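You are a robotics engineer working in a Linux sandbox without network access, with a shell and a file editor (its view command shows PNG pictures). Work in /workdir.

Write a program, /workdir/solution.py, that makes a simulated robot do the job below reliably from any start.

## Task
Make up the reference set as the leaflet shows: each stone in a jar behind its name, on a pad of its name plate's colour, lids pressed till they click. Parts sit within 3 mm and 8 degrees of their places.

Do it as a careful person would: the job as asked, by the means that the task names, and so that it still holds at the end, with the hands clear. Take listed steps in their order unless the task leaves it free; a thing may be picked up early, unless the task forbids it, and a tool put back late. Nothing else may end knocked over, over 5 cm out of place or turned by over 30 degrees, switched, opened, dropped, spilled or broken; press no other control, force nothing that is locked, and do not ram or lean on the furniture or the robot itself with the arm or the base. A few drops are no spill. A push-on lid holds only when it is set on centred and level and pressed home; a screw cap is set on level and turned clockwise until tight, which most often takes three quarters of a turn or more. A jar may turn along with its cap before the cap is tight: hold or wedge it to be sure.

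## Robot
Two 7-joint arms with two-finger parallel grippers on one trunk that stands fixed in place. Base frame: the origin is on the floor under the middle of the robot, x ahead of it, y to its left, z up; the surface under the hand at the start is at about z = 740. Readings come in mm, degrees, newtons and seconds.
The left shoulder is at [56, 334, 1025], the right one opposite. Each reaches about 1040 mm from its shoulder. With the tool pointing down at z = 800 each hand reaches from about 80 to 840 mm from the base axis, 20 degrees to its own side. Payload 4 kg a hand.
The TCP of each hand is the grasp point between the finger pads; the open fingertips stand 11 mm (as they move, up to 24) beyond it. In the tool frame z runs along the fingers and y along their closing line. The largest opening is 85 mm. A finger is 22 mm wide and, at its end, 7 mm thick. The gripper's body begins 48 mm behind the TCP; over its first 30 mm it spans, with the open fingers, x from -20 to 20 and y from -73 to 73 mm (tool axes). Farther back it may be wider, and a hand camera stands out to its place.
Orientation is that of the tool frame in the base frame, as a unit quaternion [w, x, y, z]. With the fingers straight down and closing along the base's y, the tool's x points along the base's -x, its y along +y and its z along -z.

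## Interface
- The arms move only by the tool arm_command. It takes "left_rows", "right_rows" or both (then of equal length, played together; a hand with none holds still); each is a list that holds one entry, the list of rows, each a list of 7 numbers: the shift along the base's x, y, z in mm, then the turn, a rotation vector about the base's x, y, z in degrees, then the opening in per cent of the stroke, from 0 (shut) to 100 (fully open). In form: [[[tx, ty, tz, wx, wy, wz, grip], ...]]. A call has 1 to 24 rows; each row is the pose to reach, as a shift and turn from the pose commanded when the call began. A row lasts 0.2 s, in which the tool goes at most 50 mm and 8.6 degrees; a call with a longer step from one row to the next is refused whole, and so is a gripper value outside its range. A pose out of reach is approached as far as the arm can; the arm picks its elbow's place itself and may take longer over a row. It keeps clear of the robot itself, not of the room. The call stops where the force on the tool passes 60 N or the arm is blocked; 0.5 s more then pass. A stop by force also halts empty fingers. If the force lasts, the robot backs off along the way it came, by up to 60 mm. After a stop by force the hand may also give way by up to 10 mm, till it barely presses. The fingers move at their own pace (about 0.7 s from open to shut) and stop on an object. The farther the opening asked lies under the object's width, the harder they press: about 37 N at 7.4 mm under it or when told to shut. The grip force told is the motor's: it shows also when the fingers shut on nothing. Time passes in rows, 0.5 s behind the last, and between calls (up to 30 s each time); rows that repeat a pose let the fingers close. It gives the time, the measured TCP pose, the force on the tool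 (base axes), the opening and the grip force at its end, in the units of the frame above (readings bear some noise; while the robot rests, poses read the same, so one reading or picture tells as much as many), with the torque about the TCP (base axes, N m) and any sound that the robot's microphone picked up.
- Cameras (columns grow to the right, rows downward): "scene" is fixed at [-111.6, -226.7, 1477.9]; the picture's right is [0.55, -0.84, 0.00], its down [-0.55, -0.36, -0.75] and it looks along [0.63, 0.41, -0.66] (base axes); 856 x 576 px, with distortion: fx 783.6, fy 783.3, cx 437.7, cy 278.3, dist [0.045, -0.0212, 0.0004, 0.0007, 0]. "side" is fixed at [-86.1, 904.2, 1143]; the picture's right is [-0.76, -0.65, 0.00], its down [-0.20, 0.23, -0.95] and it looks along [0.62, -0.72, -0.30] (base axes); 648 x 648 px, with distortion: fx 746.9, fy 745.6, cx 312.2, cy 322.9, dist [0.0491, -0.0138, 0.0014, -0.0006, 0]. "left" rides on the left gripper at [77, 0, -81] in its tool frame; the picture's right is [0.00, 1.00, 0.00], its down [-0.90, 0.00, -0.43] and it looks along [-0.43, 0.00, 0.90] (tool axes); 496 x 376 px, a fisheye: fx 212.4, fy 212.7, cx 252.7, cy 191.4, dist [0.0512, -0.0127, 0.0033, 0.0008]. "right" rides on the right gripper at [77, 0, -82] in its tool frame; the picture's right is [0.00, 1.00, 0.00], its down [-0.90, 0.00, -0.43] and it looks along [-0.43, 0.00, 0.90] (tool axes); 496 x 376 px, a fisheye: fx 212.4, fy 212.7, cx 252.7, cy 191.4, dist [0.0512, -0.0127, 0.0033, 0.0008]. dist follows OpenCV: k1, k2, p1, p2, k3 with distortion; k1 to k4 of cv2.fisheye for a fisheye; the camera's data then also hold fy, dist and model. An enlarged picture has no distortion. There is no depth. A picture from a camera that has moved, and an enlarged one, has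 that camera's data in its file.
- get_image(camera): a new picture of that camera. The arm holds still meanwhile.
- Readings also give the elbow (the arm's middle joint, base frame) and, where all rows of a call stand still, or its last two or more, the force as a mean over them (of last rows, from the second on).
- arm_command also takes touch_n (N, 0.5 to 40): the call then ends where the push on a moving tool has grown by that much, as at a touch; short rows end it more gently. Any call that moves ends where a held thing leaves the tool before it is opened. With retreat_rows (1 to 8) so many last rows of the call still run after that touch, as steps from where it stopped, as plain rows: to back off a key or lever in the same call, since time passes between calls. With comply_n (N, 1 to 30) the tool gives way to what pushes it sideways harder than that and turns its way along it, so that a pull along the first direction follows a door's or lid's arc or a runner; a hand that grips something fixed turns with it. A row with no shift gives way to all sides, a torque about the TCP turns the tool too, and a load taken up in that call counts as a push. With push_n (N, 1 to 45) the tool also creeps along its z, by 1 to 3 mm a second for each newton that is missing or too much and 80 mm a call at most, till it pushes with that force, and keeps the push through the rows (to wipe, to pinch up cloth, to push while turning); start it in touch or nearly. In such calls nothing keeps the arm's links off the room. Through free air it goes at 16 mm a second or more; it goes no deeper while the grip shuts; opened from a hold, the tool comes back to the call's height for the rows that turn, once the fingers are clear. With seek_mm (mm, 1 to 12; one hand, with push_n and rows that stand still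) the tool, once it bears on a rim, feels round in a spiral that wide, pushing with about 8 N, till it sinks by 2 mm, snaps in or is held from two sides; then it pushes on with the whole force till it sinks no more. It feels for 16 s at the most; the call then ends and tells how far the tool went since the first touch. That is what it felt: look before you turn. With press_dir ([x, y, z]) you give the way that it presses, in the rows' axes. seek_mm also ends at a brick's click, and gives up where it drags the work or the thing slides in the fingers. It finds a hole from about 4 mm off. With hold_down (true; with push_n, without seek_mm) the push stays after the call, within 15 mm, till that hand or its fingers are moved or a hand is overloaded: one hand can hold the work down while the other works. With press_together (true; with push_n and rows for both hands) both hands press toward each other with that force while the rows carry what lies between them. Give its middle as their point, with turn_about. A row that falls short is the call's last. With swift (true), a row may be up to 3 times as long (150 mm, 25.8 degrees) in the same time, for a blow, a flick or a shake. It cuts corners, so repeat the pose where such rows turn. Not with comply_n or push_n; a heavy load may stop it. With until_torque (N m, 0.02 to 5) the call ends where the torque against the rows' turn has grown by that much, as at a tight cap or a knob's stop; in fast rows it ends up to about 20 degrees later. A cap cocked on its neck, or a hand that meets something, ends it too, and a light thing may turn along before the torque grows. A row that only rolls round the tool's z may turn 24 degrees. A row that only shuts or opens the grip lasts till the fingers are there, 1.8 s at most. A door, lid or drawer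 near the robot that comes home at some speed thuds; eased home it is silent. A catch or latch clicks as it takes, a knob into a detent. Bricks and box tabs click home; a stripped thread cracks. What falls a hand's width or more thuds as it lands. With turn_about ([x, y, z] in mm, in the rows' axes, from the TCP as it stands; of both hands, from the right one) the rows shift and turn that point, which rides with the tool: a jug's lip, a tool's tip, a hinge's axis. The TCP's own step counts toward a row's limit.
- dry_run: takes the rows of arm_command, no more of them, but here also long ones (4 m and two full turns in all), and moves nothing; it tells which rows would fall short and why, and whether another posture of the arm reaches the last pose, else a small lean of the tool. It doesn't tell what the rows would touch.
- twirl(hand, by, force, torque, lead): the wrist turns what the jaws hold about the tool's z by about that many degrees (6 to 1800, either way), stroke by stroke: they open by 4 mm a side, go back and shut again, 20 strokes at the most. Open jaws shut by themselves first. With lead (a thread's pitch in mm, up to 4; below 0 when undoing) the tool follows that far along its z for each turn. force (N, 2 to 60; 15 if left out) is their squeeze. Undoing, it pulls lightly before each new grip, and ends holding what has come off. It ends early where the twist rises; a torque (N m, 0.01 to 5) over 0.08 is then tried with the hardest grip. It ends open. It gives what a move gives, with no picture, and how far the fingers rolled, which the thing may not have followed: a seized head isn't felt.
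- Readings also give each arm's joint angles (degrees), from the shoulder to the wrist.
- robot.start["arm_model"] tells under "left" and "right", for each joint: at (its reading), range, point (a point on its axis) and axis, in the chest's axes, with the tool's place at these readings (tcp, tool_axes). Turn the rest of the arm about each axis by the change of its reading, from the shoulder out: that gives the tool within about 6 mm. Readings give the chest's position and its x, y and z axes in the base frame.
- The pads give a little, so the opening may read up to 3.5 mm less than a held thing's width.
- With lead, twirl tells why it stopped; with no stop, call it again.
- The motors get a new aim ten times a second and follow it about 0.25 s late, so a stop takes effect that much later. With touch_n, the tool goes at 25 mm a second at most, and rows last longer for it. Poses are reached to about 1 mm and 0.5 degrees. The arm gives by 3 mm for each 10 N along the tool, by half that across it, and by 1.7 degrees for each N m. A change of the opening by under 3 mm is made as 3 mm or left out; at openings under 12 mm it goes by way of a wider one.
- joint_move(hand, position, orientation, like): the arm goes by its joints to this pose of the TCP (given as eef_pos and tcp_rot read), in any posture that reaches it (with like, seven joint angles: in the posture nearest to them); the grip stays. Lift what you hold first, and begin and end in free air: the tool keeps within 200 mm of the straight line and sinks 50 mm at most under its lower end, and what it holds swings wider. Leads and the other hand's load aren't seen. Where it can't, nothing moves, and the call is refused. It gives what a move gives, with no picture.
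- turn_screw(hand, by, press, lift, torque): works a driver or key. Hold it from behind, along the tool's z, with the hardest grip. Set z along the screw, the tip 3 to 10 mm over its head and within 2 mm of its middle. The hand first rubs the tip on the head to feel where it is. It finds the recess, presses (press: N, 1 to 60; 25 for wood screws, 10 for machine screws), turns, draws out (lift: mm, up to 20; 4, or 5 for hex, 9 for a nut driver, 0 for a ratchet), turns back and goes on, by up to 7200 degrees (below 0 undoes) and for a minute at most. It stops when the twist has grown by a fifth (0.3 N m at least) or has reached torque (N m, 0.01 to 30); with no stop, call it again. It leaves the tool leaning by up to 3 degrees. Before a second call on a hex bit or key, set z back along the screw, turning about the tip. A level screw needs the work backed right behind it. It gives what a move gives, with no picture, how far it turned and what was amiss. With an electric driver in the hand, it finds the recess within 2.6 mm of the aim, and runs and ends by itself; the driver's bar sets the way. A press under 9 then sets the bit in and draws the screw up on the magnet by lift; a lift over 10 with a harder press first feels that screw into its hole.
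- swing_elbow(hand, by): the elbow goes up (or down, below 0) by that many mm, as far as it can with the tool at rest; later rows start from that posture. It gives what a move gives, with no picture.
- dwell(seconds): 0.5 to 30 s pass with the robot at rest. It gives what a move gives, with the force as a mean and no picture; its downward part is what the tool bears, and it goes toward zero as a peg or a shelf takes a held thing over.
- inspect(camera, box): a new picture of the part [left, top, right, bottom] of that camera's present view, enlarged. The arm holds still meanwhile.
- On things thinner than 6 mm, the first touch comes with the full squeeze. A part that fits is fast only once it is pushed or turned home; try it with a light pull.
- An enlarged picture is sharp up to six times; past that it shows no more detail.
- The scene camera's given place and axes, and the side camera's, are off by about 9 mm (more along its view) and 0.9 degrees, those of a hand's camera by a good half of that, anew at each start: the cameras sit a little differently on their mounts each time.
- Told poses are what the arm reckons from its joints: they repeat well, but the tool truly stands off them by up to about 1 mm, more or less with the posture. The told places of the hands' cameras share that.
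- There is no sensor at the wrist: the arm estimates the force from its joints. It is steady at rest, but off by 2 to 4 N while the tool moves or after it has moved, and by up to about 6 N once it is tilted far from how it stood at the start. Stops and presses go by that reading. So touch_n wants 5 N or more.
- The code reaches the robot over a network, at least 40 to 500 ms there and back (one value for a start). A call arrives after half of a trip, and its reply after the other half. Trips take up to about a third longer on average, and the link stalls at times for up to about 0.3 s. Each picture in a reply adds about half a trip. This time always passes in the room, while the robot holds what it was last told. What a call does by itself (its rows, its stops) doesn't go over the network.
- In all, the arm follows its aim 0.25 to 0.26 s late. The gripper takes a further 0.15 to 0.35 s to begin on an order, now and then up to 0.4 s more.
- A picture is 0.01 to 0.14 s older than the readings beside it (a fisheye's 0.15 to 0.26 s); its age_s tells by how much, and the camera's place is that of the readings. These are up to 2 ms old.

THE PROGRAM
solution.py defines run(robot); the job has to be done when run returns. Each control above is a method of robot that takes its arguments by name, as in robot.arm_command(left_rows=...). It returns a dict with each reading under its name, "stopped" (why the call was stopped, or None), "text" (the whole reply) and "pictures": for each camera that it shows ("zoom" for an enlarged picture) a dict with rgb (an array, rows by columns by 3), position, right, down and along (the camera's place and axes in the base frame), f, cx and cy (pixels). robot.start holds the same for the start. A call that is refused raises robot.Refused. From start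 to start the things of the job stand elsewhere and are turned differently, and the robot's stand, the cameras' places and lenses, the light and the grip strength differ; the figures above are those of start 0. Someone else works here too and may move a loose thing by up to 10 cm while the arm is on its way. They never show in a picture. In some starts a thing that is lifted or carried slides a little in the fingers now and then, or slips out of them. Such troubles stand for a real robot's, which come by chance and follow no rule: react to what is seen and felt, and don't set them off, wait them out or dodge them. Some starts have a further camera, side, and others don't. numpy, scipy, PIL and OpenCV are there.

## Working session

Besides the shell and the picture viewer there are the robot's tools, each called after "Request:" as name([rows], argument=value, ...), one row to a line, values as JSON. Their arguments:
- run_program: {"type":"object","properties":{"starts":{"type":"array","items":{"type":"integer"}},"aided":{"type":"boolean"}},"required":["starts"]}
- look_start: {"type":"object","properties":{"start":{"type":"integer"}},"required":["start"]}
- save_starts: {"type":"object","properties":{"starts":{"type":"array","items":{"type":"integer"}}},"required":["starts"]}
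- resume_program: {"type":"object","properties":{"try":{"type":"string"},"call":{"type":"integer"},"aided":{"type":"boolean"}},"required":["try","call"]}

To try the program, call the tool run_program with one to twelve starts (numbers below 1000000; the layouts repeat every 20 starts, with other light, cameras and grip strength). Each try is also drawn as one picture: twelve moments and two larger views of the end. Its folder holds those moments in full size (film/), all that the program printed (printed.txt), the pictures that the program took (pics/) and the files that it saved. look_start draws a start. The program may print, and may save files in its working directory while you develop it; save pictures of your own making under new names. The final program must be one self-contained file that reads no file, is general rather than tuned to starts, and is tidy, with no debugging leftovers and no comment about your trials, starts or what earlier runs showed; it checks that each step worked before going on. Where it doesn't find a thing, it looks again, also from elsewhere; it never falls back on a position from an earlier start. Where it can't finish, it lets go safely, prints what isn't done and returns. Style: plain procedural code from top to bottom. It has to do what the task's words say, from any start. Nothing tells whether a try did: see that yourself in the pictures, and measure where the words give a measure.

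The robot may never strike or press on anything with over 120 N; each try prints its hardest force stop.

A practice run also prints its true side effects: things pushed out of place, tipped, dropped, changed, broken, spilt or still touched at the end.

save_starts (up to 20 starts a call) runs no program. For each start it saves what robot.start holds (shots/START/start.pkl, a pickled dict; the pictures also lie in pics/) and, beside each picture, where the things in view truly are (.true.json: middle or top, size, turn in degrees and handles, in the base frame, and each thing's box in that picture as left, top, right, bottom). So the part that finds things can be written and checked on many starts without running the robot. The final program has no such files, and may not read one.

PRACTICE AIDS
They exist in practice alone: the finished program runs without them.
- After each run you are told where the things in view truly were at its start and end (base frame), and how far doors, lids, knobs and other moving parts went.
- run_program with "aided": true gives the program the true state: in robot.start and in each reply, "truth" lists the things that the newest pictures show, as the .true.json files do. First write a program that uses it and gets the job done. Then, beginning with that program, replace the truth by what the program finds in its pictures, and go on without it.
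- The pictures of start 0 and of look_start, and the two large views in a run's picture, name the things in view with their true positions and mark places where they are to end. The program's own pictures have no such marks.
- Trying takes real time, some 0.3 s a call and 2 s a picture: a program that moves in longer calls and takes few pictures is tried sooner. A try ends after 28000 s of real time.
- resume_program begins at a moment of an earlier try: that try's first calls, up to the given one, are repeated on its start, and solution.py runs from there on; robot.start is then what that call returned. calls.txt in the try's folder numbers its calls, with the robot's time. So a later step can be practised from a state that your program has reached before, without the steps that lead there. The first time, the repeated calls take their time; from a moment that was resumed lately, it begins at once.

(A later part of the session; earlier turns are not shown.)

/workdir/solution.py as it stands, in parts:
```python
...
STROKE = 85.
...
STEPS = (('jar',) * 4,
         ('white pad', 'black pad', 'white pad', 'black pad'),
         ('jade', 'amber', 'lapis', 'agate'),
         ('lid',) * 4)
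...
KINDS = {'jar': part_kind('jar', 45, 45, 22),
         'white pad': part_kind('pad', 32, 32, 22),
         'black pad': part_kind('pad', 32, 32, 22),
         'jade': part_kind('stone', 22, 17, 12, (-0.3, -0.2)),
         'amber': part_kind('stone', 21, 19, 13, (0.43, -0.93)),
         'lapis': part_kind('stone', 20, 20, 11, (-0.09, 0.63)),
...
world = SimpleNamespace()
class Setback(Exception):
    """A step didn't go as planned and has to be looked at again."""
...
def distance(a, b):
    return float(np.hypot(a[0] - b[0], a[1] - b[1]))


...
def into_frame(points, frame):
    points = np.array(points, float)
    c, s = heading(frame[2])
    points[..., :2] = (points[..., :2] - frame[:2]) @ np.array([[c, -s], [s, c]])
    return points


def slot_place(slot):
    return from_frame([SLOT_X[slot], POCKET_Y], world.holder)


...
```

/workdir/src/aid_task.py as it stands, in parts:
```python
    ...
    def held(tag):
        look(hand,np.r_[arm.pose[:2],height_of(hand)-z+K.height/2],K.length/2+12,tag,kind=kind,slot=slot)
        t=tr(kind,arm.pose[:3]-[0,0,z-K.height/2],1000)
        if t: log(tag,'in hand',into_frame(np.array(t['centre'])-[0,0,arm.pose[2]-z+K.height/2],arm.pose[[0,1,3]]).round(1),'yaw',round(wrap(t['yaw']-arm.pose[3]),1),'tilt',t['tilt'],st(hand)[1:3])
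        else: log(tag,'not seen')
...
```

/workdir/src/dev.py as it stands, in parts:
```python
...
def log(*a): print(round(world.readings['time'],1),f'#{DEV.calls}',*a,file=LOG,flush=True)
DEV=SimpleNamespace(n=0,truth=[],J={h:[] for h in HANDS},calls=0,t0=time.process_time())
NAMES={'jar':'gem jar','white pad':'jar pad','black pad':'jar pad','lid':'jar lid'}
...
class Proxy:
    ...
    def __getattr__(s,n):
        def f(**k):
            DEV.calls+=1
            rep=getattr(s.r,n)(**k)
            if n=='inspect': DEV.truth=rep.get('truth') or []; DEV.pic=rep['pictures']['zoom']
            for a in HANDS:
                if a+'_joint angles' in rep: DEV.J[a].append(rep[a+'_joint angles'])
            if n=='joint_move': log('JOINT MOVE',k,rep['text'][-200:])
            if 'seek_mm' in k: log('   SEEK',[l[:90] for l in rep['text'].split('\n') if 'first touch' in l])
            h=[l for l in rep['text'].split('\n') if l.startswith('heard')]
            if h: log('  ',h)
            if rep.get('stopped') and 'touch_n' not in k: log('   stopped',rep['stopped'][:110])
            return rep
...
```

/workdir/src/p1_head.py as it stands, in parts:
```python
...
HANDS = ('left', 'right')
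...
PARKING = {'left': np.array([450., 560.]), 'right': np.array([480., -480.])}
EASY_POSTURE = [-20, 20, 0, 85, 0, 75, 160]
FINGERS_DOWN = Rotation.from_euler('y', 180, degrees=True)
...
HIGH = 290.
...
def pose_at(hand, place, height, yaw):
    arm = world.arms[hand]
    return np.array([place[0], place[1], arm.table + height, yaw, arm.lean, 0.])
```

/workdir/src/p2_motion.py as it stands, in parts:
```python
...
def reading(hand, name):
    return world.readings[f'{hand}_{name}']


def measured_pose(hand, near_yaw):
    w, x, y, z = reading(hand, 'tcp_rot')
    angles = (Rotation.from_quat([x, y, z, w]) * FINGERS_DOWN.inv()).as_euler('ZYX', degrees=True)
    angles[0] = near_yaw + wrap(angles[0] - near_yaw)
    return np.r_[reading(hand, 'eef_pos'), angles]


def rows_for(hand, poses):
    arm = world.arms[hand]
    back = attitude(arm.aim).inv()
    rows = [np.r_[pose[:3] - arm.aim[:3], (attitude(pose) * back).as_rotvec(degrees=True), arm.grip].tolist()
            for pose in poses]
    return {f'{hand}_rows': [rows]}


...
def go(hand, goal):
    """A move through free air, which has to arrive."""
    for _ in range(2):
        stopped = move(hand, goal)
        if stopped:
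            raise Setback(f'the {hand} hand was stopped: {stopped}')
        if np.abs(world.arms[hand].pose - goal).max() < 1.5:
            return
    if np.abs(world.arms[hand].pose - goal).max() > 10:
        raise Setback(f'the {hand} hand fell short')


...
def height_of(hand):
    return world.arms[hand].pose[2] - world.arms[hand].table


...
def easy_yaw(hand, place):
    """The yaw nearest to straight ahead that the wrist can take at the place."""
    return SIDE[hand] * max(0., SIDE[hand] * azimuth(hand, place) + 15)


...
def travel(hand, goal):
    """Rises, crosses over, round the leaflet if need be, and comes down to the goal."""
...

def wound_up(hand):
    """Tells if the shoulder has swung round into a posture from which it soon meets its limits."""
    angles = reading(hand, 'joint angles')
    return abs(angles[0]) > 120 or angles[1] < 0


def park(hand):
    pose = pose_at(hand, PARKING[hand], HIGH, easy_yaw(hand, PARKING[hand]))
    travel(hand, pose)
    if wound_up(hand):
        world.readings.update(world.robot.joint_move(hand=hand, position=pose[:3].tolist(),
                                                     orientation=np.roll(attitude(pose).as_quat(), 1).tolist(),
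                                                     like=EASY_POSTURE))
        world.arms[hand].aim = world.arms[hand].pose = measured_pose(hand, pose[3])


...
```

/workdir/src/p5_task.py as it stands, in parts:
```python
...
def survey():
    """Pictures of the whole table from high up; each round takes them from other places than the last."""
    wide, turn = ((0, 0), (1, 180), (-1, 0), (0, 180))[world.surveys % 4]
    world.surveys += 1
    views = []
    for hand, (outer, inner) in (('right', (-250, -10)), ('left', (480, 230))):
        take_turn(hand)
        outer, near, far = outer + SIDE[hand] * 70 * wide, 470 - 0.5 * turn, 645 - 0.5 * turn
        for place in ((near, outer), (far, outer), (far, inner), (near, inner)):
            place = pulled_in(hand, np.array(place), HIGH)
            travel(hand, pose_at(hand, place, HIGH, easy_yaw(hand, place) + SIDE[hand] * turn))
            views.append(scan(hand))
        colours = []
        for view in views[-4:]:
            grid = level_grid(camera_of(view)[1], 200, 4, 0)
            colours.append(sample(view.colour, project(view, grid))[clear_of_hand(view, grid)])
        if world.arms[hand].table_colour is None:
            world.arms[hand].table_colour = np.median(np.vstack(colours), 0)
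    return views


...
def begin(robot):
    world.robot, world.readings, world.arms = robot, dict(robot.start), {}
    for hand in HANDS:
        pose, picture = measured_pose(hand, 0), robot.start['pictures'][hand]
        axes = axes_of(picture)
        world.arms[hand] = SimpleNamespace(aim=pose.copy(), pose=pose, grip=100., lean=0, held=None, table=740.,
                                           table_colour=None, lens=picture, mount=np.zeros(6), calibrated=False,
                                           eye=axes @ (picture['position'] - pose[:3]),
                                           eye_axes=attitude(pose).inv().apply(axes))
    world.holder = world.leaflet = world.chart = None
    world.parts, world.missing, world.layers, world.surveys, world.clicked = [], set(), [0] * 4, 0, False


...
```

```bash
cd /workdir/src; cat > ed.py <<'E'
def sub(f,a,b,n=1):
    s=open(f).read(); assert s.count(a)==n,(f,a,s.count(a)); open(f,'w').write(s.replace(a,b))
E
python3 - <<'E'
from ed import sub
sub('p2_motion.py','''def wound_up(hand):
    """Tells if the shoulder has swung round into a posture from which it soon meets its limits."""
    angles = reading(hand, 'joint angles')
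    return abs(angles[0]) > 120 or angles[1] < 0


def park(hand):
    pose = pose_at(hand, PARKING[hand], HIGH, easy_yaw(hand, PARKING[hand]))
    travel(hand, pose)
    if wound_up(hand):
''','''def wound_up(hand, leeway=(110, 65, 65, 90, 70, 70, np.inf)):
    """Tells if the arm has swung round into a posture from which its joints soon meet their limits."""
    return (np.abs(np.subtract(reading(hand, 'joint angles'), EASY_POSTURE)) > leeway).any()


def park(hand):
    """Takes the hand to its own side of the table, and the arm into an easy posture."""
    pose = pose_at(hand, PARKING[hand], HIGH, easy_yaw(hand, PARKING[hand]))
    try:
        travel(hand, pose)
    except Setback:
        if not wound_up(hand) or height_of(hand) < 150:
            raise
    if wound_up(hand, 30):
''')
sub('p1_head.py','EASY_POSTURE = [-20, 20, 0, 85, 0, 75, 160]','EASY_POSTURE = [-20, 20, -10, 85, 0, 75, 160]')
sub('p5_task.py','''    views = []
    for _ in range(4):
        views += survey()''','''    views = []
    for hand in HANDS:
        park(hand)
    for _ in range(4):
        views += survey()''')
E
grep -h " joints " ../runs/022_*/log.txt | sed 's/array//g; s/  */ /g' | cut -c1-260; grep -h "thud\|heard" ../runs/02*/log.txt | sed 's/.*heard//' | sort | uniq -c; grep -h -B3 -A6 "left the tool" ../runs/020_start2[02]/log.txt | grep -E "GO FAILED|grip h|truth|Setback" | cut -c1-200
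```

```text
675.6 #476 joints (([-69.7, 10. , -77.7, 20.3, -21.6, 28.2, -98.2]), ([ 62.1, 74.5, 28.6, 129.4, 50.9, 100. , 160.8])) (([-58.4, 15.4, -66.6, 26.3, 0.4, 33.5, -91.3]), ([ 59.3, 72.2, -0.5, 107.7, 45.6, 104.5, 147.6]))
774.2 #538 joints (([-27.5, -51.2, -11.2, 25.9, -60. , 21.8, -71.9]), ([104.3, 74.8, 87.6, 143.2, 51.2, 100.6, 175.5])) (([-54.5, 14.9, -56.4, 26.2, -12.4, 52.1, -88.8]), ([ 75.4, 67.7, 16.3, 93.5, 40.6, 103.1, 155.6]))
718.8 #492 joints (([-44.8, -50.9, -39.3, 27.5, -40.5, 20.3, -82.7]), ([133. , 64.4, 84.2, 138. , 51.1, 97.3, 173.3])) (([-53.5, 16.4, -53.9, 26.1, -13. , 32.8, -80.3]), ([ 74.7, 66.5, 15.6, 106.6, 41.5, 103.3, 162.1]))
705.8 #504 joints (([-40. , 9.8, -28. , 27.1, -57.5, 22.3, -82.9]), ([101.8, 73.3, 95.3, 137.8, 17.3, 99.3, 170.5])) (([-56.2, 11.4, -60.6, 25.4, -3. , 26.9, -89.8]), ([ 65.9, 71.5, 3.4, 115.9, 45. , 104.3, 151.4]))
373.9 #249 GO FAILED left [616.53 31.14 827.1 120. -0.06 0.03] [616.5 31.1 827. 120. -0.1 0.06] [33.5, 55.3, 12.5, 59.3, -11.1, 66.6, 38.2] ["left joints allow a turn about the tool's z of: [160.0, -240.0]", 'stopped in row 4 (left hand): the held thing left t
558.3 #381 GO FAILED left [321.75 51.99 829.02 197.82 0. 0. ] [400.3 -56.5 830. 106.83 0.32 0.05] [54.0, 40.8, 9.3, 89.9, -8.3, 49.8, 31.6] ["left joints allow a turn about the tool's z of: [200.0, -250.0]", 'stopped in row 4 (left hand): the held thing left t
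796.8 #545 joints (([-60.6, 9.8, -59.1, 27.6, -34.3, 23.6, -91.8]), ([ 82. , 72.1, 45.3, 132.5, 50.3, 94.2, 160.4])) (([-58.2, 22.2, -65.2, 26.1, -2.3, 36.3, -91.4]), ([ 64.2, 68.2, 3.4, 119.8, 52.6, 103.6, 147.8]))
40.5 #31 GO FAILED left [442.75 301.24 860.02 81.25 0. 0. ] [450.8 272.2 860.1 62.1 0.12 -0.2 ] [50.7, 88.4, 120.8, 113.6, -75.1, 117.3, -175.3] ['left hand out of reach, approached as far as the arm can: row 1 (row 1: joint 6, 7 at its end (1 is at the should
42.6 #33 GO FAILED left [ 453.16 271.83 1030. 62.1 0.02 -0.04] [449.4 274.7 935.2 61.85 0.08 -0.35] [50.7, 78.5, 124.4, 107.8, -66.6, 117.9, -175.4] ['left hand out of reach, approached as far as the arm can: row 1 (row 1: joint 6, 7 at its end (1 is at the sh
44.3 #35 GO FAILED left [ 453.51 274.08 1030. 62.05 0.03 -0.1 ] [448.2 276. 956.3 61.34 0.17 -0.96] [50.9, 75.5, 125.0, 106.3, -64.5, 117.8, -175.2] ['left hand out of reach, approached as far as the arm can: row 1 (row 1: joint 6, 7 at its end (1 is at the sh
46.1 #37 GO FAILED left [ 453.68 275.19 1030. 61.91 0.06 -0.27] [448. 279.1 978.1 60.92 0.17 -0.96] [50.9, 72.4, 125.4, 103.9, -62.3, 117.8, -175.5] ['left hand out of reach, approached as far as the arm can: row 1 (row 1: joint 6, 7 at its end (1 is at the sh
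47.8 #39 GO FAILED left [ 454.11 278.24 1030. 61.71 0.08 -0.41] [448.1 280. 991.5 60.26 0.14 -1.38] [50.9, 70.8, 126.0, 102.8, -61.5, 118.2, -175.2] ['left hand out of reach, approached as far as the arm can: row 1 (row 1: joint 6, 7 at its end (1 is at the sh
47.8 #39 joints (([ 4.6, 27.1, 48.3, 46.1, -75.4, 60.1, -175.5]), ([ 60.4, 88.6, 126. , 113.6, -20.6, 118.2, -159.9])) (([-46. , 24.4, -53.6, 26.2, 15.7, 76.6, 122.7]), ([ 20.8, 55.7, -39.6, 89.3, 33.1, 103.2, 151.5]))
683.4 #507 joints (([-66.8, 10.7, -64.6, 26.8, -8.6, 20.8, -91.8]), ([ 45.1, 67.5, 17.3, 126.9, 53.2, 98. , 160.4])) (([-35.3, 13.5, -41.2, 26.6, -14.4, 34.5, -83.1]), ([ 72.1, 67.3, 17.2, 105.5, 31.8, 102.3, 161.3]))
674.1 #478 joints (([-52.1, 10. , -47.9, 19.4, -32.8, 15.7, -94.4]), ([ 77.4, 74.7, 46.5, 138.4, 33.4, 94.3, 164.8])) (([-58.8, 27.3, -66.8, 26.1, 0.1, 53.5, -90.7]), ([ 65.3, 61.1, -0.1, 92.1, 46.9, 104.2, 146.8]))
692.2 #494 joints (([-43.8, 10.1, -36.8, 31.1, -53.3, 22.2, -88.1]), ([ 94.8, 67.7, 78.4, 134.6, 22.3, 94.9, 170.8])) (([-54.9, 15. , -65.5, 26.4, 0.5, 32.7, -92. ]), ([ 64.3, 65.4, -0.5, 108.2, 47.4, 104. , 164.8]))
721.1 #478 joints (([-35.7, 9.9, -26.3, 28.7, -52.6, 27.9, -78.9]), ([109.4, 71.2, 83.5, 133.5, 17.3, 97.1, 171.4])) (([-61.7, 28.1, -90.6, 25.5, 0.6, 36.2, -99.3]), ([ 58.8, 71.1, -0.7, 120.5, 56.3, 106.7, 146.7]))
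633.1 #476 joints (([-35.9, 10.8, -25.7, 28.5, -48.7, 30.7, -77.9]), ([ 86.5, 66.7, 64.4, 122.3, 17.5, 93.8, 175.6])) (([-60.1, 22.1, -78.6, 25.5, -15. , 38.6, -96.7]), ([ 57.5, 72.7, 14.5, 110.3, 52.7, 105.3, 156.4]))
607.4 #472 joints (([-35.2, 10.4, -21.8, 30.5, -28. , 18.1, -73.9]), ([ 56.8, 65.5, 42.1, 129.7, 15.4, 92.3, 167.9])) (([-55.3, 21. , -67.7, 25.6, 4. , 29.4, -94. ]), ([ 53.4, 68.9, -4.8, 120.3, 46.9, 105.4, 151.8]))
     76 : snap']
210.7 #134  grip h31.3 gap 44.8/41.2 F[-0.4, -0.5, 0.1] [-0.13  0.  ]
214.1 #136    GO FAILED left [413.32 182.32 821.34 238.42   0.     0.  ] [455.8  457.   821.5   95.43  -0.15  -0.17] [-37.4, 35.8, -28.2, 109.8, 25.4, 40.3, 78.7] ["left joints allow a turn about the 
214.1 #136 PRINT Setback: the left hand was stopped: stopped in row 6 (left hand): the held thing left the tool; the commanded pose is now the measured one
221.6 #142     truth [('gem jar', [431.0, 483.0, 751.0], 0), ('gem jar', [577.0, 540.0, 751.0], 0)]
226.4 #146     truth [('gem jar', [449.0, 239.0, 767.0], 0), ('gem jar', [483.0, 295.0, 767.0], 0)]
365.9 #237  grip h32.3 gap 28.4/2.3 F[-0.6, 0.9, -0.7] [-0.2  0. ]
395.8 #259  grip h33.0 gap 26.8/5.2 F[-0.8, 1.4, 2.0] [-0.35  0.  ]
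397.7 #260    GO FAILED left [640.29 138.7  827.    19.95   0.05   0.08] [640.   138.4  826.9   19.92  -0.11  -0.02] [6.0, 55.3, -27.1, 64.9, 24.5, 65.0, 126.9] ["left joints allow a turn about the to
397.7 #260 PRINT Setback: the left hand was stopped: stopped in row 4 (left hand): the held thing left the tool; the commanded pose is now the measured one
427.8 #279  grip h32.2 gap 28.4/2.3 F[-1.1, 0.6, -0.7] [-0.15  0.  ]
465.1 #303  grip h32.2 gap 28.4/2.5 F[-1.6, 1.3, 0.4] [-0.88  0.  ]
225.8 #134  grip h31.4 gap 44.9/33.9 F[0.8, 0.3, 0.0] [0.5 0. ]
229.2 #136    GO FAILED left [541.22  37.93 821.4   55.02   0.     0.  ] [542.5  202.9  821.4   57.64  -0.27   0.25] [16.5, 40.0, 2.7, 93.4, -2.0, 46.7, 109.3] ["left joints allow a turn about the too
229.2 #136 PRINT Setback: the left hand was stopped: stopped in row 5 (left hand): the held thing left the tool; the commanded pose is now the measured one
237.2 #142     truth [('gem jar', [537.0, 104.0, 767.0], 0), ('gem jar', [531.0, 169.0, 767.0], 0), ('gem jar', [590.0, 223.0, 751.0], 0)]
242.0 #146     truth [('gem jar', [537.0, 104.0, 767.0], 0), ('gem jar', [531.0, 169.0, 767.0], 0)]
428.9 #272  grip h31.9 gap 28.5/2.2 F[1.8, 0.2, -0.3] [-0.18  0.  ]
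```

```bash
cd /workdir/src; python3 - <<'E'
from ed import sub
sub('p2_motion.py','''> 10:
        raise Setback(f'the {hand} hand fell short')''','''> 10:
        world.arms[hand].cramped = True
        raise Setback(f'the {hand} hand fell short')''')
sub('p2_motion.py','''    return (np.abs(np.subtract(reading(hand, 'joint angles'), EASY_POSTURE)) > leeway).any()''',
'''    return world.arms[hand].cramped or (np.abs(np.subtract(reading(hand, 'joint angles'), EASY_POSTURE)) > leeway).any()''')
sub('p2_motion.py','''        world.arms[hand].aim = world.arms[hand].pose = measured_pose(hand, pose[3])
''','''        arm.aim, arm.pose, arm.cramped = pose, measured_pose(hand, pose[3]), False
''')
sub('p2_motion.py','''    pose = pose_at(hand, PARKING[hand], HIGH, easy_yaw(hand, PARKING[hand]))
''','''    arm, pose = world.arms[hand], pose_at(hand, PARKING[hand], HIGH, easy_yaw(hand, PARKING[hand]))
''')
sub('p5_task.py',"grip=100., lean=0, held=None, table=740.,","grip=100., lean=0, cramped=False, held=None, table=740.,")
sub('dev.py',"if n=='joint_move': log('JOINT MOVE',k,rep['text'][-200:])","if n=='joint_move': log('joint move',k['hand'],rep[k['hand']+'_joint angles'],rep.get('stopped'))")
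E
cat > drop.py <<'E'

# ================= fault injection: lets go of parts on the way, to practise the recovery
DEV.rng=np.random.default_rng(int(time.time()*1000)%2**31); DEV.dropped=set(); DEV.slot=None
_put_in=put_in
def put_in(n,s):
    DEV.slot=(n,s); return _put_in(n,s)
_carry=carry
def carry(hand,place,yaw):
    arm=world.arms[hand]
    if DEV.slot in DEV.dropped or distance(place,arm.aim)<50 or KINDS[arm.held.name].family not in DROP_KINDS: return _carry(hand,place,yaw)
    DEV.dropped.add(DEV.slot)
    if DEV.rng.random()>DROP_RATE: return _carry(hand,place,yaw)
    global move
    _move=move
    def bad(hand,goal,step=40.,**o):
        global move
        start=arm.aim; span=goal-start
        if np.linalg.norm(span[:2])<30: return _move(hand,goal,step,**o)
        move=_move
        count=int(np.ceil(max(np.linalg.norm(span[:3])/step,np.linalg.norm(span[3:])/8,1)))
        k=int(DEV.rng.integers(0,max(1,min(count-2,DROP_ROWS))))
        poses=[start+span*min(i+1,count)/count for i in range(k+4)]
        rows=rows_for(hand,poses)
        for r in rows[hand+'_rows'][0][k:]: r[6]=100*(KINDS[arm.held.name].width+3)/STROKE
        world.readings.update(world.robot.arm_command(**rows)); arm.pose=measured_pose(hand,poses[-1][3]); arm.aim=poses[-1]
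        log('DROP',arm.held.name,'row',k,'of',count,'at',into_frame(arm.pose[:2],world.holder)); DEV.after=arm.held.name
        return 'injected drop'
    move=bad
    try: _carry(hand,place,yaw)
    finally: move=_move
_lr=look_round
def look_round(hand,place):
    _lr(hand,place)
    if getattr(DEV,'after',None):
        log('LANDED',DEV.after,f'v{DEV.n}',[(into_frame(t['centre'][:2],world.holder).round().tolist(),t['centre'][2]-740,t['tilt']) for t in DEV.truth if NAMES.get(DEV.after,DEV.after) in t['name'] and distance(t['centre'],place)<110 and not(t['tilt']<2 and abs(t['centre'][2]-740-KINDS[DEV.after].seat-KINDS[DEV.after].height/2)<1.5 and any(distance(t['centre'],slot_place(s))<3 and world.layers[s]>[DEV.after in q for q in STEPS].index(True) for s in range(4)))]); DEV.after=None
E
cat > build.sh <<'E'
#!/bin/bash
cd /workdir/src
if [ "$1" = final ]; then cat p[1-9]_*.py > ../solution.py; else cat p[1-9]_*.py dev.py > ../solution.py; fi
if [ "$1" = drop ]; then (echo "DROP_RATE,DROP_ROWS,DROP_KINDS=$2,$3,'${4:-jar pad stone lid}'"; cat drop.py) >> ../solution.py; fi
python3 -m py_compile ../solution.py && wc -l ../solution.py
python3 -m pyflakes ../solution.py 2>/dev/null | head
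E
./build.sh drop 0.6 8
```

```text
1418 ../solution.py
```

Request:
run_program(starts=[32,40,41,42,44,45,46,48], aided=true)

```text
start 32: the program ran to its end; ended at 937 s after 614 calls; force stops 0; side effects: none; picture: runs/023_start32/film.png
truly, at the start (base frame, mm): jar holder middle [454.0, 204.0, 752.0], turned -20.0 degrees; gem jar middle [449.0, 343.0, 751.0], turned -99.0 degrees; jar pad middle [663.0, 219.0, 751.0], turned -86.0 degrees; jade stone middle [487.0, 26.0, 746.0], turned -145.0 degrees; gem jar middle [546.0, 371.0, 751.0], turned -104.0 degrees; jar pad middle [666.0, 290.0, 751.0], turned -86.0 degrees; amber stone middle [533.0, 81.0, 746.0], turned -105.0 degrees; gem jar middle [637.0, 371.0, 751.0], turned -81.0 degrees; jar pad middle [668.0, 57.0, 751.0], turned -64.0 degrees; lapis stone middle [581.0, -25.0, 745.0], turned -9.0 degrees; gem jar middle [610.0, 508.0, 751.0], turned -64.0 degrees; jar pad middle [679.0, 161.0, 751.0], turned -88.0 degrees; agate stone middle [532.0, -57.0, 746.0], turned 10.0 degrees; jar lid middle [459.0, -43.0, 752.0], turned -55.0 degrees; jar lid middle [627.0, -159.0, 752.0], turned -14.0 degrees; jar lid middle [729.0, -79.0, 752.0], turned -73.0 degrees
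truly, at the end (base frame, mm): jar holder middle [454.0, 204.0, 752.0], turned -20.0 degrees; gem jar middle [364.0, 248.0, 767.0], turned -29.0 degrees; jar pad middle [495.0, 234.0, 776.0], turned -59.0 degrees; jade stone middle [487.0, 26.0, 746.0], turned -145.0 degrees; gem jar middle [427.0, 225.0, 767.0], turned -6.0 degrees; jar pad middle [426.0, 224.0, 771.0], turned -176.0 degrees; amber stone middle [533.0, 81.0, 746.0], turned -105.0 degrees; gem jar middle [549.0, 178.0, 767.0], turned -68.0 degrees; jar pad middle [364.0, 248.0, 771.0], turned -75.0 degrees; lapis stone middle [581.0, -25.0, 745.0], turned -9.0 degrees; gem jar middle [610.0, 508.0, 751.0], turned -64.0 degrees; jar pad middle [549.0, 178.0, 771.0], turned 79.0 degrees; agate stone middle [532.0, -57.0, 746.0], turned 10.0 degrees; jar lid middle [459.0, -43.0, 752.0], turned -55.0 degrees; jar lid middle [627.0, -159.0, 752.0], turned -14.0 degrees; jar lid middle [729.0, -79.0, 752.0], turned -73.0 degrees
[2, 2, 1, 2] setbacks 14

start 40: the program ran to its end; ended at 1796 s after 1009 calls; force stops 0; side effects: none; picture: runs/023_start40/film.png
truly, at the start (base frame, mm): jar holder middle [422.0, 216.0, 752.0], turned -122.0 degrees; gem jar middle [441.0, 443.0, 751.0], turned -95.0 degrees; jar pad middle [577.0, 220.0, 751.0], turned 5.0 degrees; jade stone middle [525.0, -59.0, 746.0], turned -58.0 degrees; gem jar middle [469.0, 545.0, 751.0], turned -93.0 degrees; jar pad middle [615.0, 357.0, 751.0], turned -90.0 degrees; amber stone middle [584.0, 145.0, 746.0], turned 90.0 degrees; gem jar middle [514.0, 413.0, 751.0], turned -88.0 degrees; jar pad middle [640.0, 138.0, 751.0], turned -22.0 degrees; lapis stone middle [430.0, 38.0, 745.0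], turned -47.0 degrees; gem jar middle [577.0, 540.0, 751.0], turned -103.0 degrees; jar pad middle [573.0, 298.0, 751.0], turned -121.0 degrees; agate stone middle [470.0, -31.0, 746.0], turned 6.0 degrees; jar lid middle [400.0, -41.0, 752.0], turned -128.0 degrees; jar lid middle [680.0, -113.0, 752.0], turned -65.0 degrees; jar lid middle [588.0, -79.0, 752.0], turned -84.0 degrees
truly, at the end (base frame, mm): 
[4, 4, 3, 3] setbacks 21

start 41: the program ran to its end; ended at 881 s after 660 calls; force stops 0; side effects: none; picture: runs/023_start41/film.png
truly, at the start (base frame, mm): jar holder middle [494.0, 128.0, 752.0], turned 159.0 degrees; gem jar middle [456.0, 316.0, 751.0], turned -118.0 degrees; jar pad middle [599.0, 284.0, 751.0], turned -92.0 degrees; jade stone middle [633.0, -82.0, 746.0], turned -156.0 degrees; gem jar middle [549.0, 377.0, 751.0], turned -112.0 degrees; jar pad middle [681.0, 272.0, 751.0], turned 16.0 degrees; amber stone middle [424.0, -10.0, 746.0], turned -76.0 degrees; gem jar middle [624.0, 385.0, 751.0], turned -117.0 degrees; jar pad middle [698.0, 83.0, 751.0], turned -105.0 degrees; lapis stone middle [623.0, -38.0, 745.0], turned 151.0 degrees; gem jar middle [573.0, 501.0, 751.0], turned -97.0 degrees; jar pad middle [700.0, 139.0, 751.0], turned 15.0 degrees; agate stone middle [485.0, -40.0, 746.0], turned 38.0 degrees; jar lid middle [477.0, -155.0, 752.0], turned -113.0 degrees; jar lid middle [605.0, -163.0, 752.0], turned -75.0 degrees; jar lid middle [717.0, -100.0, 752.0], turned -110.0 degrees
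truly, at the end (base frame, mm): jar holder middle [494.0, 128.0, 752.0], turned 159.0 degrees; gem jar middle [583.0, 84.0, 767.0], turned 80.0 degrees; jar pad middle [461.0, 131.0, 771.0], turned -64.0 degrees; jade stone middle [583.0, 83.0, 784.0], turned 161.0 degrees; gem jar middle [460.0, 131.0, 767.0], turned 0.0 degrees; jar pad middle [398.0, 154.0, 771.0], turned 165.0 degrees; amber stone middle [521.0, 106.0, 784.0], turned -22.0 degrees; gem jar middle [521.0, 107.0, 767.0], turned 2.0 degrees; jar pad middle [583.0, 84.0, 771.0], turned -94.0 degrees; lapis stone middle [459.0, 130.0, 783.0], turned -164.0 degrees; gem jar middle [398.0, 154.0, 767.0], turned 72.0 degrees; jar pad middle [521.0, 107.0, 771.0], turned 112.0 degrees; agate stone middle [426.0, 87.0, 746.0], turned -46.0 degrees; jar lid middle [477.0, -155.0, 752.0], turned -113.0 degrees; jar lid middle [605.0, -163.0, 752.0], turned -75.0 degrees; jar lid middle [717.0, -100.0, 752.0], turned -110.0 degrees
[3, 3, 3, 2] setbacks 12

start 42: the program ran to its end; ended at 1431 s after 962 calls; force stops 0; side effects: none; picture: runs/023_start42/film.png
truly, at the start (base frame, mm): jar holder middle [529.0, 70.0, 752.0], turned -85.0 degrees; gem jar middle [491.0, 278.0, 751.0], turned -69.0 degrees; jar pad middle [623.0, 115.0, 751.0], turned 49.0 degrees; jade stone middle [536.0, -213.0, 746.0], turned -120.0 degrees; gem jar middle [393.0, 288.0, 751.0], turned -92.0 degrees; jar pad middle [644.0, 171.0, 751.0], turned -102.0 degrees; amber stone middle [533.0, -158.0, 746.0], turned -82.0 degrees; gem jar middle [579.0, 277.0, 751.0], turned 147.0 degrees; jar pad middle [642.0, -52.0, 751.0], turned -99.0 degrees; lapis stone middle [430.0, -35.0, 745.0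], turned -14.0 degrees; gem jar middle [544.0, 371.0, 751.0], turned -126.0 degrees; jar pad middle [621.0, 57.0, 751.0], turned -92.0 degrees; agate stone middle [561.0, -121.0, 746.0], turned 6.0 degrees; jar lid middle [420.0, -118.0, 752.0], turned -113.0 degrees; jar lid middle [575.0, -289.0, 752.0], turned -109.0 degrees; jar lid middle [622.0, -198.0, 752.0], turned -79.0 degrees
truly, at the end (base frame, mm): jar holder middle [529.0, 70.0, 752.0], turned -85.0 degrees; gem jar middle [531.0, 169.0, 767.0], turned -64.0 degrees; jar pad middle [530.0, 169.0, 771.0], turned -86.0 degrees; jade stone middle [536.0, -213.0, 746.0], turned -120.0 degrees; gem jar middle [549.0, -28.0, 767.0], turned -62.0 degrees; jar pad middle [607.0, 135.0, 756.0], turned -91.0 degrees; amber stone middle [533.0, -158.0, 746.0], turned -82.0 degrees; gem jar middle [537.0, 103.0, 767.0], turned -22.0 degrees; jar pad middle [600.0, -19.0, 756.0], turned -87.0 degrees; lapis stone middle [430.0, -35.0, 745.0], turned -14.0 degrees; gem jar middle [543.0, 38.0, 767.0], turned 139.0 degrees; jar pad middle [537.0, 104.0, 771.0], turned 82.0 degrees; agate stone middle [561.0, -121.0, 746.0], turned 6.0 degrees; jar lid middle [420.0, -118.0, 752.0], turned -113.0 degrees; jar lid middle [575.0, -289.0, 752.0], turned -109.0 degrees; jar lid middle [622.0, -198.0, 752.0], turned -79.0 degrees
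[2, 2, 1, 1] setbacks 23

start 44: the program ran to its end; ended at 760 s after 528 calls; force stops 0; side effects: none; picture: runs/023_start44/film.png
truly, at the start (base frame, mm): jar holder middle [460.0, 192.0, 752.0], turned 13.0 degrees; gem jar middle [510.0, 338.0, 751.0], turned -82.0 degrees; jar pad middle [645.0, 162.0, 751.0], turned -175.0 degrees; jade stone middle [638.0, -80.0, 746.0], turned -113.0 degrees; gem jar middle [465.0, 441.0, 751.0], turned -72.0 degrees; jar pad middle [650.0, 268.0, 751.0], turned -33.0 degrees; amber stone middle [508.0, 52.0, 746.0], turned -66.0 degrees; gem jar middle [662.0, 342.0, 751.0], turned -74.0 degrees; jar pad middle [675.0, 21.0, 751.0], turned 25.0 degrees; lapis stone middle [465.0, -51.0, 745.0], turned -56.0 degrees; gem jar middle [655.0, 445.0, 751.0], turned -114.0 degrees; jar pad middle [675.0, 89.0, 751.0], turned -101.0 degrees; agate stone middle [594.0, -35.0, 746.0], turned 18.0 degrees; jar lid middle [494.0, -173.0, 752.0], turned -81.0 degrees; jar lid middle [617.0, -204.0, 752.0], turned -73.0 degrees; jar lid middle [695.0, -159.0, 752.0], turned -102.0 degrees
truly, at the end (base frame, mm): jar holder middle [460.0, 192.0, 752.0], turned 13.0 degrees; gem jar middle [362.0, 179.0, 767.0], turned -87.0 degrees; jar pad middle [522.0, 169.0, 776.0], turned -126.0 degrees; jade stone middle [638.0, -80.0, 746.0], turned -113.0 degrees; gem jar middle [427.0, 194.0, 767.0], turned -149.0 degrees; jar pad middle [427.0, 194.0, 771.0], turned -26.0 degrees; amber stone middle [508.0, 52.0, 746.0], turned -66.0 degrees; gem jar middle [491.0, 209.0, 767.0], turned 99.0 degrees; jar pad middle [362.0, 179.0, 771.0], turned -63.0 degrees; lapis stone middle [465.0, -51.0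, 745.0], turned -56.0 degrees; gem jar middle [555.0, 223.0, 767.0], turned 159.0 degrees; jar pad middle [555.0, 223.0, 771.0], turned -118.0 degrees; agate stone middle [594.0, -35.0, 746.0], turned 18.0 degrees; jar lid middle [494.0, -173.0, 752.0], turned -81.0 degrees; jar lid middle [617.0, -204.0, 752.0], turned -73.0 degrees; jar lid middle [695.0, -159.0, 752.0], turned -102.0 degrees
[2, 2, 1, 2] setbacks 10

start 45: the program ran to its end; ended at 1128 s after 809 calls; force stops 0; side effects: none; picture: runs/023_start45/film.png
truly, at the start (base frame, mm): jar holder middle [483.0, 92.0, 752.0], turned 167.0 degrees; gem jar middle [554.0, 257.0, 751.0], turned 22.0 degrees; jar pad middle [617.0, 245.0, 751.0], turned -90.0 degrees; jade stone middle [624.0, -145.0, 746.0], turned -89.0 degrees; gem jar middle [476.0, 350.0, 751.0], turned -90.0 degrees; jar pad middle [679.0, 187.0, 751.0], turned -99.0 degrees; amber stone middle [580.0, -46.0, 746.0], turned -57.0 degrees; gem jar middle [558.0, 343.0, 751.0], turned 177.0 degrees; jar pad middle [671.0, 29.0, 751.0], turned -100.0 degrees; lapis stone middle [582.0, -94.0, 745.0], turned -28.0 degrees; gem jar middle [678.0, 401.0, 751.0], turned -87.0 degrees; jar pad middle [669.0, 85.0, 751.0], turned 154.0 degrees; agate stone middle [535.0, -20.0, 746.0], turned -27.0 degrees; jar lid middle [474.0, -114.0, 752.0], turned -91.0 degrees; jar lid middle [556.0, -244.0, 752.0], turned -81.0 degrees; jar lid middle [699.0, -133.0, 752.0], turned -111.0 degrees
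truly, at the end (base frame, mm): jar holder middle [483.0, 92.0, 752.0], turned 167.0 degrees; gem jar middle [577.0, 59.0, 767.0], turned -21.0 degrees; jar pad middle [576.0, 59.0, 771.0], turned -14.0 degrees; jade stone middle [624.0, -145.0, 746.0], turned -89.0 degrees; gem jar middle [449.0, 89.0, 767.0], turned 8.0 degrees; jar pad middle [509.0, 185.0, 751.0], turned 83.0 degrees; amber stone middle [580.0, -46.0, 746.0], turned -57.0 degrees; gem jar middle [513.0, 75.0, 767.0], turned 143.0 degrees; jar pad middle [655.0, 38.0, 751.0], turned -140.0 degrees; lapis stone middle [582.0, -94.0, 745.0], turned -28.0 degrees; gem jar middle [385.0, 104.0, 767.0], turned -33.0 degrees; jar pad middle [513.0, 75.0, 771.0], turned 68.0 degrees; agate stone middle [535.0, -20.0, 746.0], turned -27.0 degrees; jar lid middle [474.0, -114.0, 752.0], turned -91.0 degrees; jar lid middle [556.0, -244.0, 752.0], turned -81.0 degrees; jar lid middle [699.0, -133.0, 752.0], turned -111.0 degrees
[2, 2, 1, 1] setbacks 19

start 46: the program ran to its end; ended at 875 s after 484 calls; force stops 0; side effects: none; picture: runs/023_start46/film.png
truly, at the start (base frame, mm): jar holder middle [380.0, 147.0, 752.0], turned -85.0 degrees; gem jar middle [535.0, 216.0, 751.0], turned -105.0 degrees; jar pad middle [615.0, 191.0, 751.0], turned -108.0 degrees; jade stone middle [624.0, -56.0, 746.0], turned 73.0 degrees; gem jar middle [358.0, 360.0, 751.0], turned -111.0 degrees; jar pad middle [659.0, 283.0, 751.0], turned -86.0 degrees; amber stone middle [368.0, -39.0, 746.0], turned -100.0 degrees; gem jar middle [568.0, 318.0, 751.0], turned -175.0 degrees; jar pad middle [628.0, 43.0, 751.0], turned -78.0 degrees; lapis stone middle [483.0, 42.0, 745.0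], turned -77.0 degrees; gem jar middle [534.0, 399.0, 751.0], turned -81.0 degrees; jar pad middle [536.0, 109.0, 751.0], turned -147.0 degrees; agate stone middle [435.0, -73.0, 746.0], turned 10.0 degrees; jar lid middle [493.0, -204.0, 752.0], turned -87.0 degrees; jar lid middle [626.0, -200.0, 752.0], turned -87.0 degrees; jar lid middle [609.0, -134.0, 752.0], turned -91.0 degrees
truly, at the end (base frame, mm): jar holder middle [380.0, 147.0, 752.0], turned -85.0 degrees; gem jar middle [394.0, 115.0, 767.0], turned 119.0 degrees; jar pad middle [615.0, 191.0, 751.0], turned -108.0 degrees; jade stone middle [624.0, -56.0, 746.0], turned 73.0 degrees; gem jar middle [382.0, 246.0, 767.0], turned -140.0 degrees; jar pad middle [659.0, 283.0, 751.0], turned -86.0 degrees; amber stone middle [368.0, -39.0, 746.0], turned -100.0 degrees; gem jar middle [388.0, 180.0, 767.0], turned 80.0 degrees; jar pad middle [628.0, 43.0, 751.0], turned -78.0 degrees; lapis stone middle [483.0, 42.0, 745.0], turned -77.0 degrees; gem jar middle [437.0, 204.0, 762.0], turned -151.0 degrees; jar pad middle [536.0, 109.0, 751.0], turned -147.0 degrees; agate stone middle [435.0, -73.0, 746.0], turned 10.0 degrees; jar lid middle [493.0, -204.0, 752.0], turned -87.0 degrees; jar lid middle [626.0, -200.0, 752.0], turned -87.0 degrees; jar lid middle [609.0, -134.0, 752.0], turned -91.0 degrees
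[1, 1, 1, 0] setbacks 11

start 48: the program ran to its end; ended at 886 s after 612 calls; force stops 0; side effects: none; picture: runs/023_start48/film.png
truly, at the start (base frame, mm): jar holder middle [468.0, 127.0, 752.0], turned 56.0 degrees; gem jar middle [407.0, 313.0, 751.0], turned -84.0 degrees; jar pad middle [617.0, 158.0, 751.0], turned -94.0 degrees; jade stone middle [434.0, -74.0, 746.0], turned -110.0 degrees; gem jar middle [495.0, 339.0, 751.0], turned -56.0 degrees; jar pad middle [621.0, 241.0, 751.0], turned -98.0 degrees; amber stone middle [508.0, -96.0, 746.0], turned -87.0 degrees; gem jar middle [588.0, 316.0, 751.0], turned -102.0 degrees; jar pad middle [624.0, 47.0, 751.0], turned -82.0 degrees; lapis stone middle [556.0, -73.0, 745.0], turned -56.0 degrees; gem jar middle [679.0, 423.0, 751.0], turned -106.0 degrees; jar pad middle [627.0, 103.0, 751.0], turned -88.0 degrees; agate stone middle [378.0, -106.0, 746.0], turned 6.0 degrees; jar lid middle [448.0, -258.0, 752.0], turned -151.0 degrees; jar lid middle [595.0, -207.0, 752.0], turned -72.0 degrees; jar lid middle [627.0, -117.0, 752.0], turned -87.0 degrees
truly, at the end (base frame, mm): jar holder middle [468.0, 127.0, 752.0], turned 56.0 degrees; gem jar middle [478.0, 160.0, 767.0], turned -118.0 degrees; jar pad middle [405.0, 49.0, 771.0], turned -26.0 degrees; jade stone middle [434.0, -74.0, 746.0], turned -110.0 degrees; gem jar middle [405.0, 50.0, 767.0], turned -70.0 degrees; jar pad middle [521.0, 163.0, 776.0], turned -95.0 degrees; amber stone middle [508.0, -96.0, 746.0], turned -87.0 degrees; gem jar middle [514.0, 214.0, 767.0], turned -105.0 degrees; jar pad middle [477.0, 160.0, 771.0], turned 105.0 degrees; lapis stone middle [556.0, -73.0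, 745.0], turned -56.0 degrees; gem jar middle [442.0, 105.0, 767.0], turned 30.0 degrees; jar pad middle [443.0, 104.0, 771.0], turned -28.0 degrees; agate stone middle [378.0, -106.0, 746.0], turned 6.0 degrees; jar lid middle [448.0, -258.0, 752.0], turned -151.0 degrees; jar lid middle [595.0, -207.0, 752.0], turned -72.0 degrees; jar lid middle [627.0, -117.0, 752.0], turned -87.0 degrees
[2, 2, 2, 1] setbacks 14
```

```bash
cd /workdir; for d in runs/023_*; do echo "## $d"; grep -E "DROP|LANDED" $d/log.txt | sed 's/^[^ ]* //' | awk '/DROP/{printf "%s | ",$0; next}{sub(/^[^ ]* LANDED [a-z]* *(pad)*/,""); print}' | cut -c1-190; done
```

```text
## runs/023_start32
#118 DROP jar row 0 of 5 at [-20.48  45.41] | v35 []
#175 DROP jar row 7 of 24 at [ 76.48 124.4 ] | v53 [([83.0, 148.0], 11.0, 0)]
#206 DROP jar row 6 of 28 at [88.62 99.12] | v64 [([92.0, 141.0], 11.0, 0)]
#255 DROP white pad row 4 of 8 at [-99.6    9.81] |  v78 []
#303 DROP black pad row 1 of 7 at [25.1  51.35] |  v91 [([29.0, 43.0], 36.0, 0), ([112.0, 115.0], 11.0, 0)]
#577 DROP black pad row 5 of 12 at [130.72  17.22] |  v204 [([28.0, 43.0], 36.0, 0), ([151.0, 25.0], 11.0, 0)]
## runs/023_start40
#166 DROP jar row 4 of 24 at [-205.4   -23.27] | v49 [([-254.0, -31.0], 11.0, 0)]
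#280 DROP white pad row 2 of 6 at [32.96  9.33] |  v83 []
#421 DROP agate row 6 of 17 at [134.79  75.56] | v123 []
#470 DROP lid row 1 of 8 at [-45.94 108.29] | v137 []
#534 DROP lid row 4 of 11 at [ 15.79 114.18] | v155 []
#594 DROP lid row 6 of 12 at [55.02 58.67] | v173 []
#786 DROP lid row 0 of 6 at [63.59 66.78] | v253 []
## runs/023_start41
#118 DROP jar row 1 of 32 at [  25.86 -212.48] | v35 [([38.0, -236.0], 11.0, 0), ([-30.0, -286.0], 11.0, 0)]
#202 DROP jar row 1 of 10 at [  79.43 -183.5 ] | v64 [([51.0, -257.0], 11.0, 0)]
#274 DROP black pad row 1 of 32 at [-164.89  -68.22] |  v84 [([-175.0, -77.0], 11.0, 0)]
#396 DROP jade row 2 of 6 at [-99.26  10.28] | v122 [([-144.0, 76.0], 6.0, 0)]
#487 DROP agate row 4 of 8 at [99.18 10.67] | v149 [([49.0, 63.0], 6.0, 0)]
## runs/023_start42
#116 DROP jar row 0 of 5 at [-66.66  20.98] | v35 []
#244 DROP jar row 0 of 25 at [-176.36  -96.84] | v84 [([-207.0, -111.0], 11.0, 0)]
#312 DROP white pad row 0 of 3 at [-98.94   9.98] |  v106 [([-61.0, 69.0], 11.0, 0)]
#359 DROP black pad row 1 of 4 at [-32.95   9.9 ] |  v119 [([-58.0, 83.0], 16.0, 90), ([21.0, 90.0], 11.0, 0)]
#429 DROP white pad row 7 of 15 at [58.81 33.92] |  v143 [([95.0, 62.0], 16.0, 90)]
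## runs/023_start44
#95 DROP jar row 0 of 13 at [25.51 93.97] | v28 [([53.0, 111.0], 11.0, 0)]
#229 DROP white pad row 5 of 13 at [-15.15 -14.53] |  v75 [([55.0, -35.0], 36.0, 0)]
## runs/023_start45
#137 DROP jar row 3 of 24 at [  56.17 -174.07] | v42 [([76.0, -221.0], 11.0, 0)]
#194 DROP jar row 0 of 19 at [ -73.52 -272.05] | v61 [([-128.0, -306.0], 11.0, 0)]
#243 DROP white pad row 3 of 27 at [ -96.49 -130.22] |  v75 [([-96.0, -147.0], 11.0, 0), ([-168.0, -138.0], 11.0, 0)]
#330 DROP white pad row 3 of 14 at [-81.95  13.87] |  v103 [([-179.0, 13.0], 11.0, 180)]
#547 DROP black pad row 4 of 8 at [98.84 10.03] |  v188 []
## runs/023_start46
#92 DROP jar row 0 of 3 at [-98.9   9.8] | v28 [([-175.0, -0.0], 11.0, 0)]
#144 DROP jar row 4 of 10 at [-37.9   40.13] | v46 [([-49.0, 85.0], 11.0, 0)]
#197 DROP jar row 4 of 11 at [-40.2   54.26] | v64 [([-49.0, 85.0], 11.0, 0), ([-111.0, 74.0], 11.0, 0)]
#252 DROP jar row 4 of 17 at [-10.64  43.35] | v82 [([-53.0, 61.0], 22.0, 53)]
## runs/023_start48
#96 DROP jar row 7 of 19 at [-6.43 69.97] | v29 [([7.0, 100.0], 11.0, 0)]
#150 DROP jar row 2 of 7 at [3.92 9.83] | v47 [([8.0, 100.0], 11.0, 0), ([99.0, 10.0], 27.0, 0)]
#204 DROP jar row 5 of 18 at [20.77 54.09] | v65 [([4.0, 69.0], 11.0, 0), ([98.0, 10.0], 27.0, 0)]
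#255 DROP white pad row 2 of 11 at [ -4.82 -42.98] |  v81 [([46.0, -73.0], 11.0, 0)]
#303 DROP black pad row 2 of 6 at [-33.12  10.58] |  v94 [([57.0, -22.0], 36.0, 0)]
#360 DROP white pad row 5 of 16 at [ 27.07 -71.14] |  v111 [([57.0, -22.0], 36.0, 0), ([25.0, -103.0], 11.0, 0)]
```

```bash
cd /workdir; awk '/DROP agate/{f=1} f' runs/023_start41/log.txt | grep -v "truth\|holder v" | cut -c1-170 | head -24; echo; awk '/DROP lid/{f=1} f' runs/023_start40/log.txt | grep -E "DROP|Setback|look_round|pressed|survey|TAKE" | cut -c1-150 | head -30
```

```text
652.4 #487 DROP agate row 4 of 8 at [99.18 10.67]
652.4 #487    GO FAILED left [397.8  154.06 829.1  159.11   0.     0.  ] [397.4  153.5  829.1  159.02   0.04   0.23] [36.6, 28.3, 12.6, 116.9, -10.5, 35.6, 4.2] ["left jo
652.4 #487 PRINT Setback: the left hand was stopped: injected drop
652.4 #487  recover ('left', array([397.4 , 153.5 , 829.1 , 159.02,   0.04,   0.23]), 'agate')
660.3 #493  look_round v149 [397.4 153.5] aga[426,88] lid[605,-163] lid[701,12] lid[717,-100] lid[477,-155]
660.3 #493 LANDED agate v149 [([49.0, 63.0], 6.0, 0)]
660.3 #493 == agate 3
663.4 #497    measure v151 None score inf None
671.0 #501    measure v153 None score inf None
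671.0 #501  pick left agate [426.06  88.12] 0
679.2 #507    measure v155 [  0.74  -0.5  132.99] score 0.07 (array([ 1.04, -0.53,  0.  ]), -46.0, 0)
681.9 #509    measure v156 [  0.09  -0.07 -46.23] score 0.09 (array([ 0.3 , -0.04,  0.  ]), -46.0, 0)
685.7 #512    lower short 22.0 h48.3 gap 26.8/0.1 F[-0.5, 0.1, 4.4]
685.7 #512 PRINT Setback: the fingers met something on their way down to the agate
685.7 #512  recover ('left', array([428.1 ,  88.9 , 788.3 , 133.7 ,  -0.35,  -1.1 ]), None)
690.0 #516  look_round v157 [428.1  88.9] aga[424,89] lid[605,-163] lid[701,12] lid[717,-100] lid[477,-155]
690.0 #516 == agate 3
693.2 #520    measure v159 None score inf None
696.8 #523    measure v161 None score inf None
696.8 #523  pick left agate [424.42  88.56] 0
706.8 #529    measure v163 [ -0.71   0.24 132.73] score 0.07 (array([-0.42, -0.3 ,  0.  ]), -46.0, 0)
709.5 #531    measure v164 [  0.24  -0.72 -45.86] score 0.09 (array([ 0.29, -0.53,  0.  ]), -46.0, 0)
713.3 #534    lower short 21.8 h48.1 gap 27.3/0.6 F[0.1, 0.2, 6.6]
713.3 #534 PRINT Setback: the fingers met something on their way down to the agate

841.1 #470 DROP lid row 1 of 8 at [-45.94 108.29]
841.1 #470 PRINT Setback: the left hand was stopped: injected drop
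849.9 #476  look_round v137 [538.7 198.2] lid[401,-40] lid[588,-79] lid[679,-113] lid[587,117]
914.3 #514  pressed True
951.7 #534 DROP lid row 4 of 11 at [ 15.79 114.18]
951.7 #534 PRINT Setback: the right hand was stopped: injected drop
961.0 #540  look_round v155 [511.2 142.6] jar[621,30] lid[401,-40] lid[588,-79]
1020.1 #576  pressed True
1051.7 #594 DROP lid row 6 of 12 at [55.02 58.67]
1051.7 #594 PRINT Setback: the right hand was stopped: injected drop
1060.6 #600  look_round v173 [443.2 138.6] jar[621,37] jar[580,128]
1070.4 #607 survey 2
1107.8 #628 PRINT Setback: the lid is not where it was seen
1133.4 #644  look_round v193 [581.18 127.45] jar[621,31] lid[581,128]?
1133.4 #644 PRINT Setback: the lid is not where it was seen
1143.5 #651 survey 3
1193.7 #674 PRINT Setback: the lid is not where it was seen
1217.7 #690  look_round v213 [581.03 127.55] jar[621,32] lid[581,128]?
1217.7 #690 PRINT Setback: the lid is not where it was seen
1233.2 #698 survey 4
1277.2 #721 PRINT Setback: the lid is not where it was seen
1301.7 #737  look_round v233 [581.01 127.48] jar[621,31] lid[581,128]?
1301.7 #737 PRINT Setback: the lid is not where it was seen
1311.9 #744 survey 5
1363.5 #767 PRINT Setback: the lid is not where it was seen
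1395.4 #786 DROP lid row 0 of 6 at [63.59 66.78]
1395.4 #786 PRINT Setback: the left hand was stopped: injected drop
1404.3 #792  look_round v253 [446.1 126.8] jar[532,126] lid[620,34]
1433.8 #809  look_round v260 [621.04  32.11] jar[527,130] lid[621,32]?
1433.8 #809 PRINT Setback: the lid is not where it was seen
```

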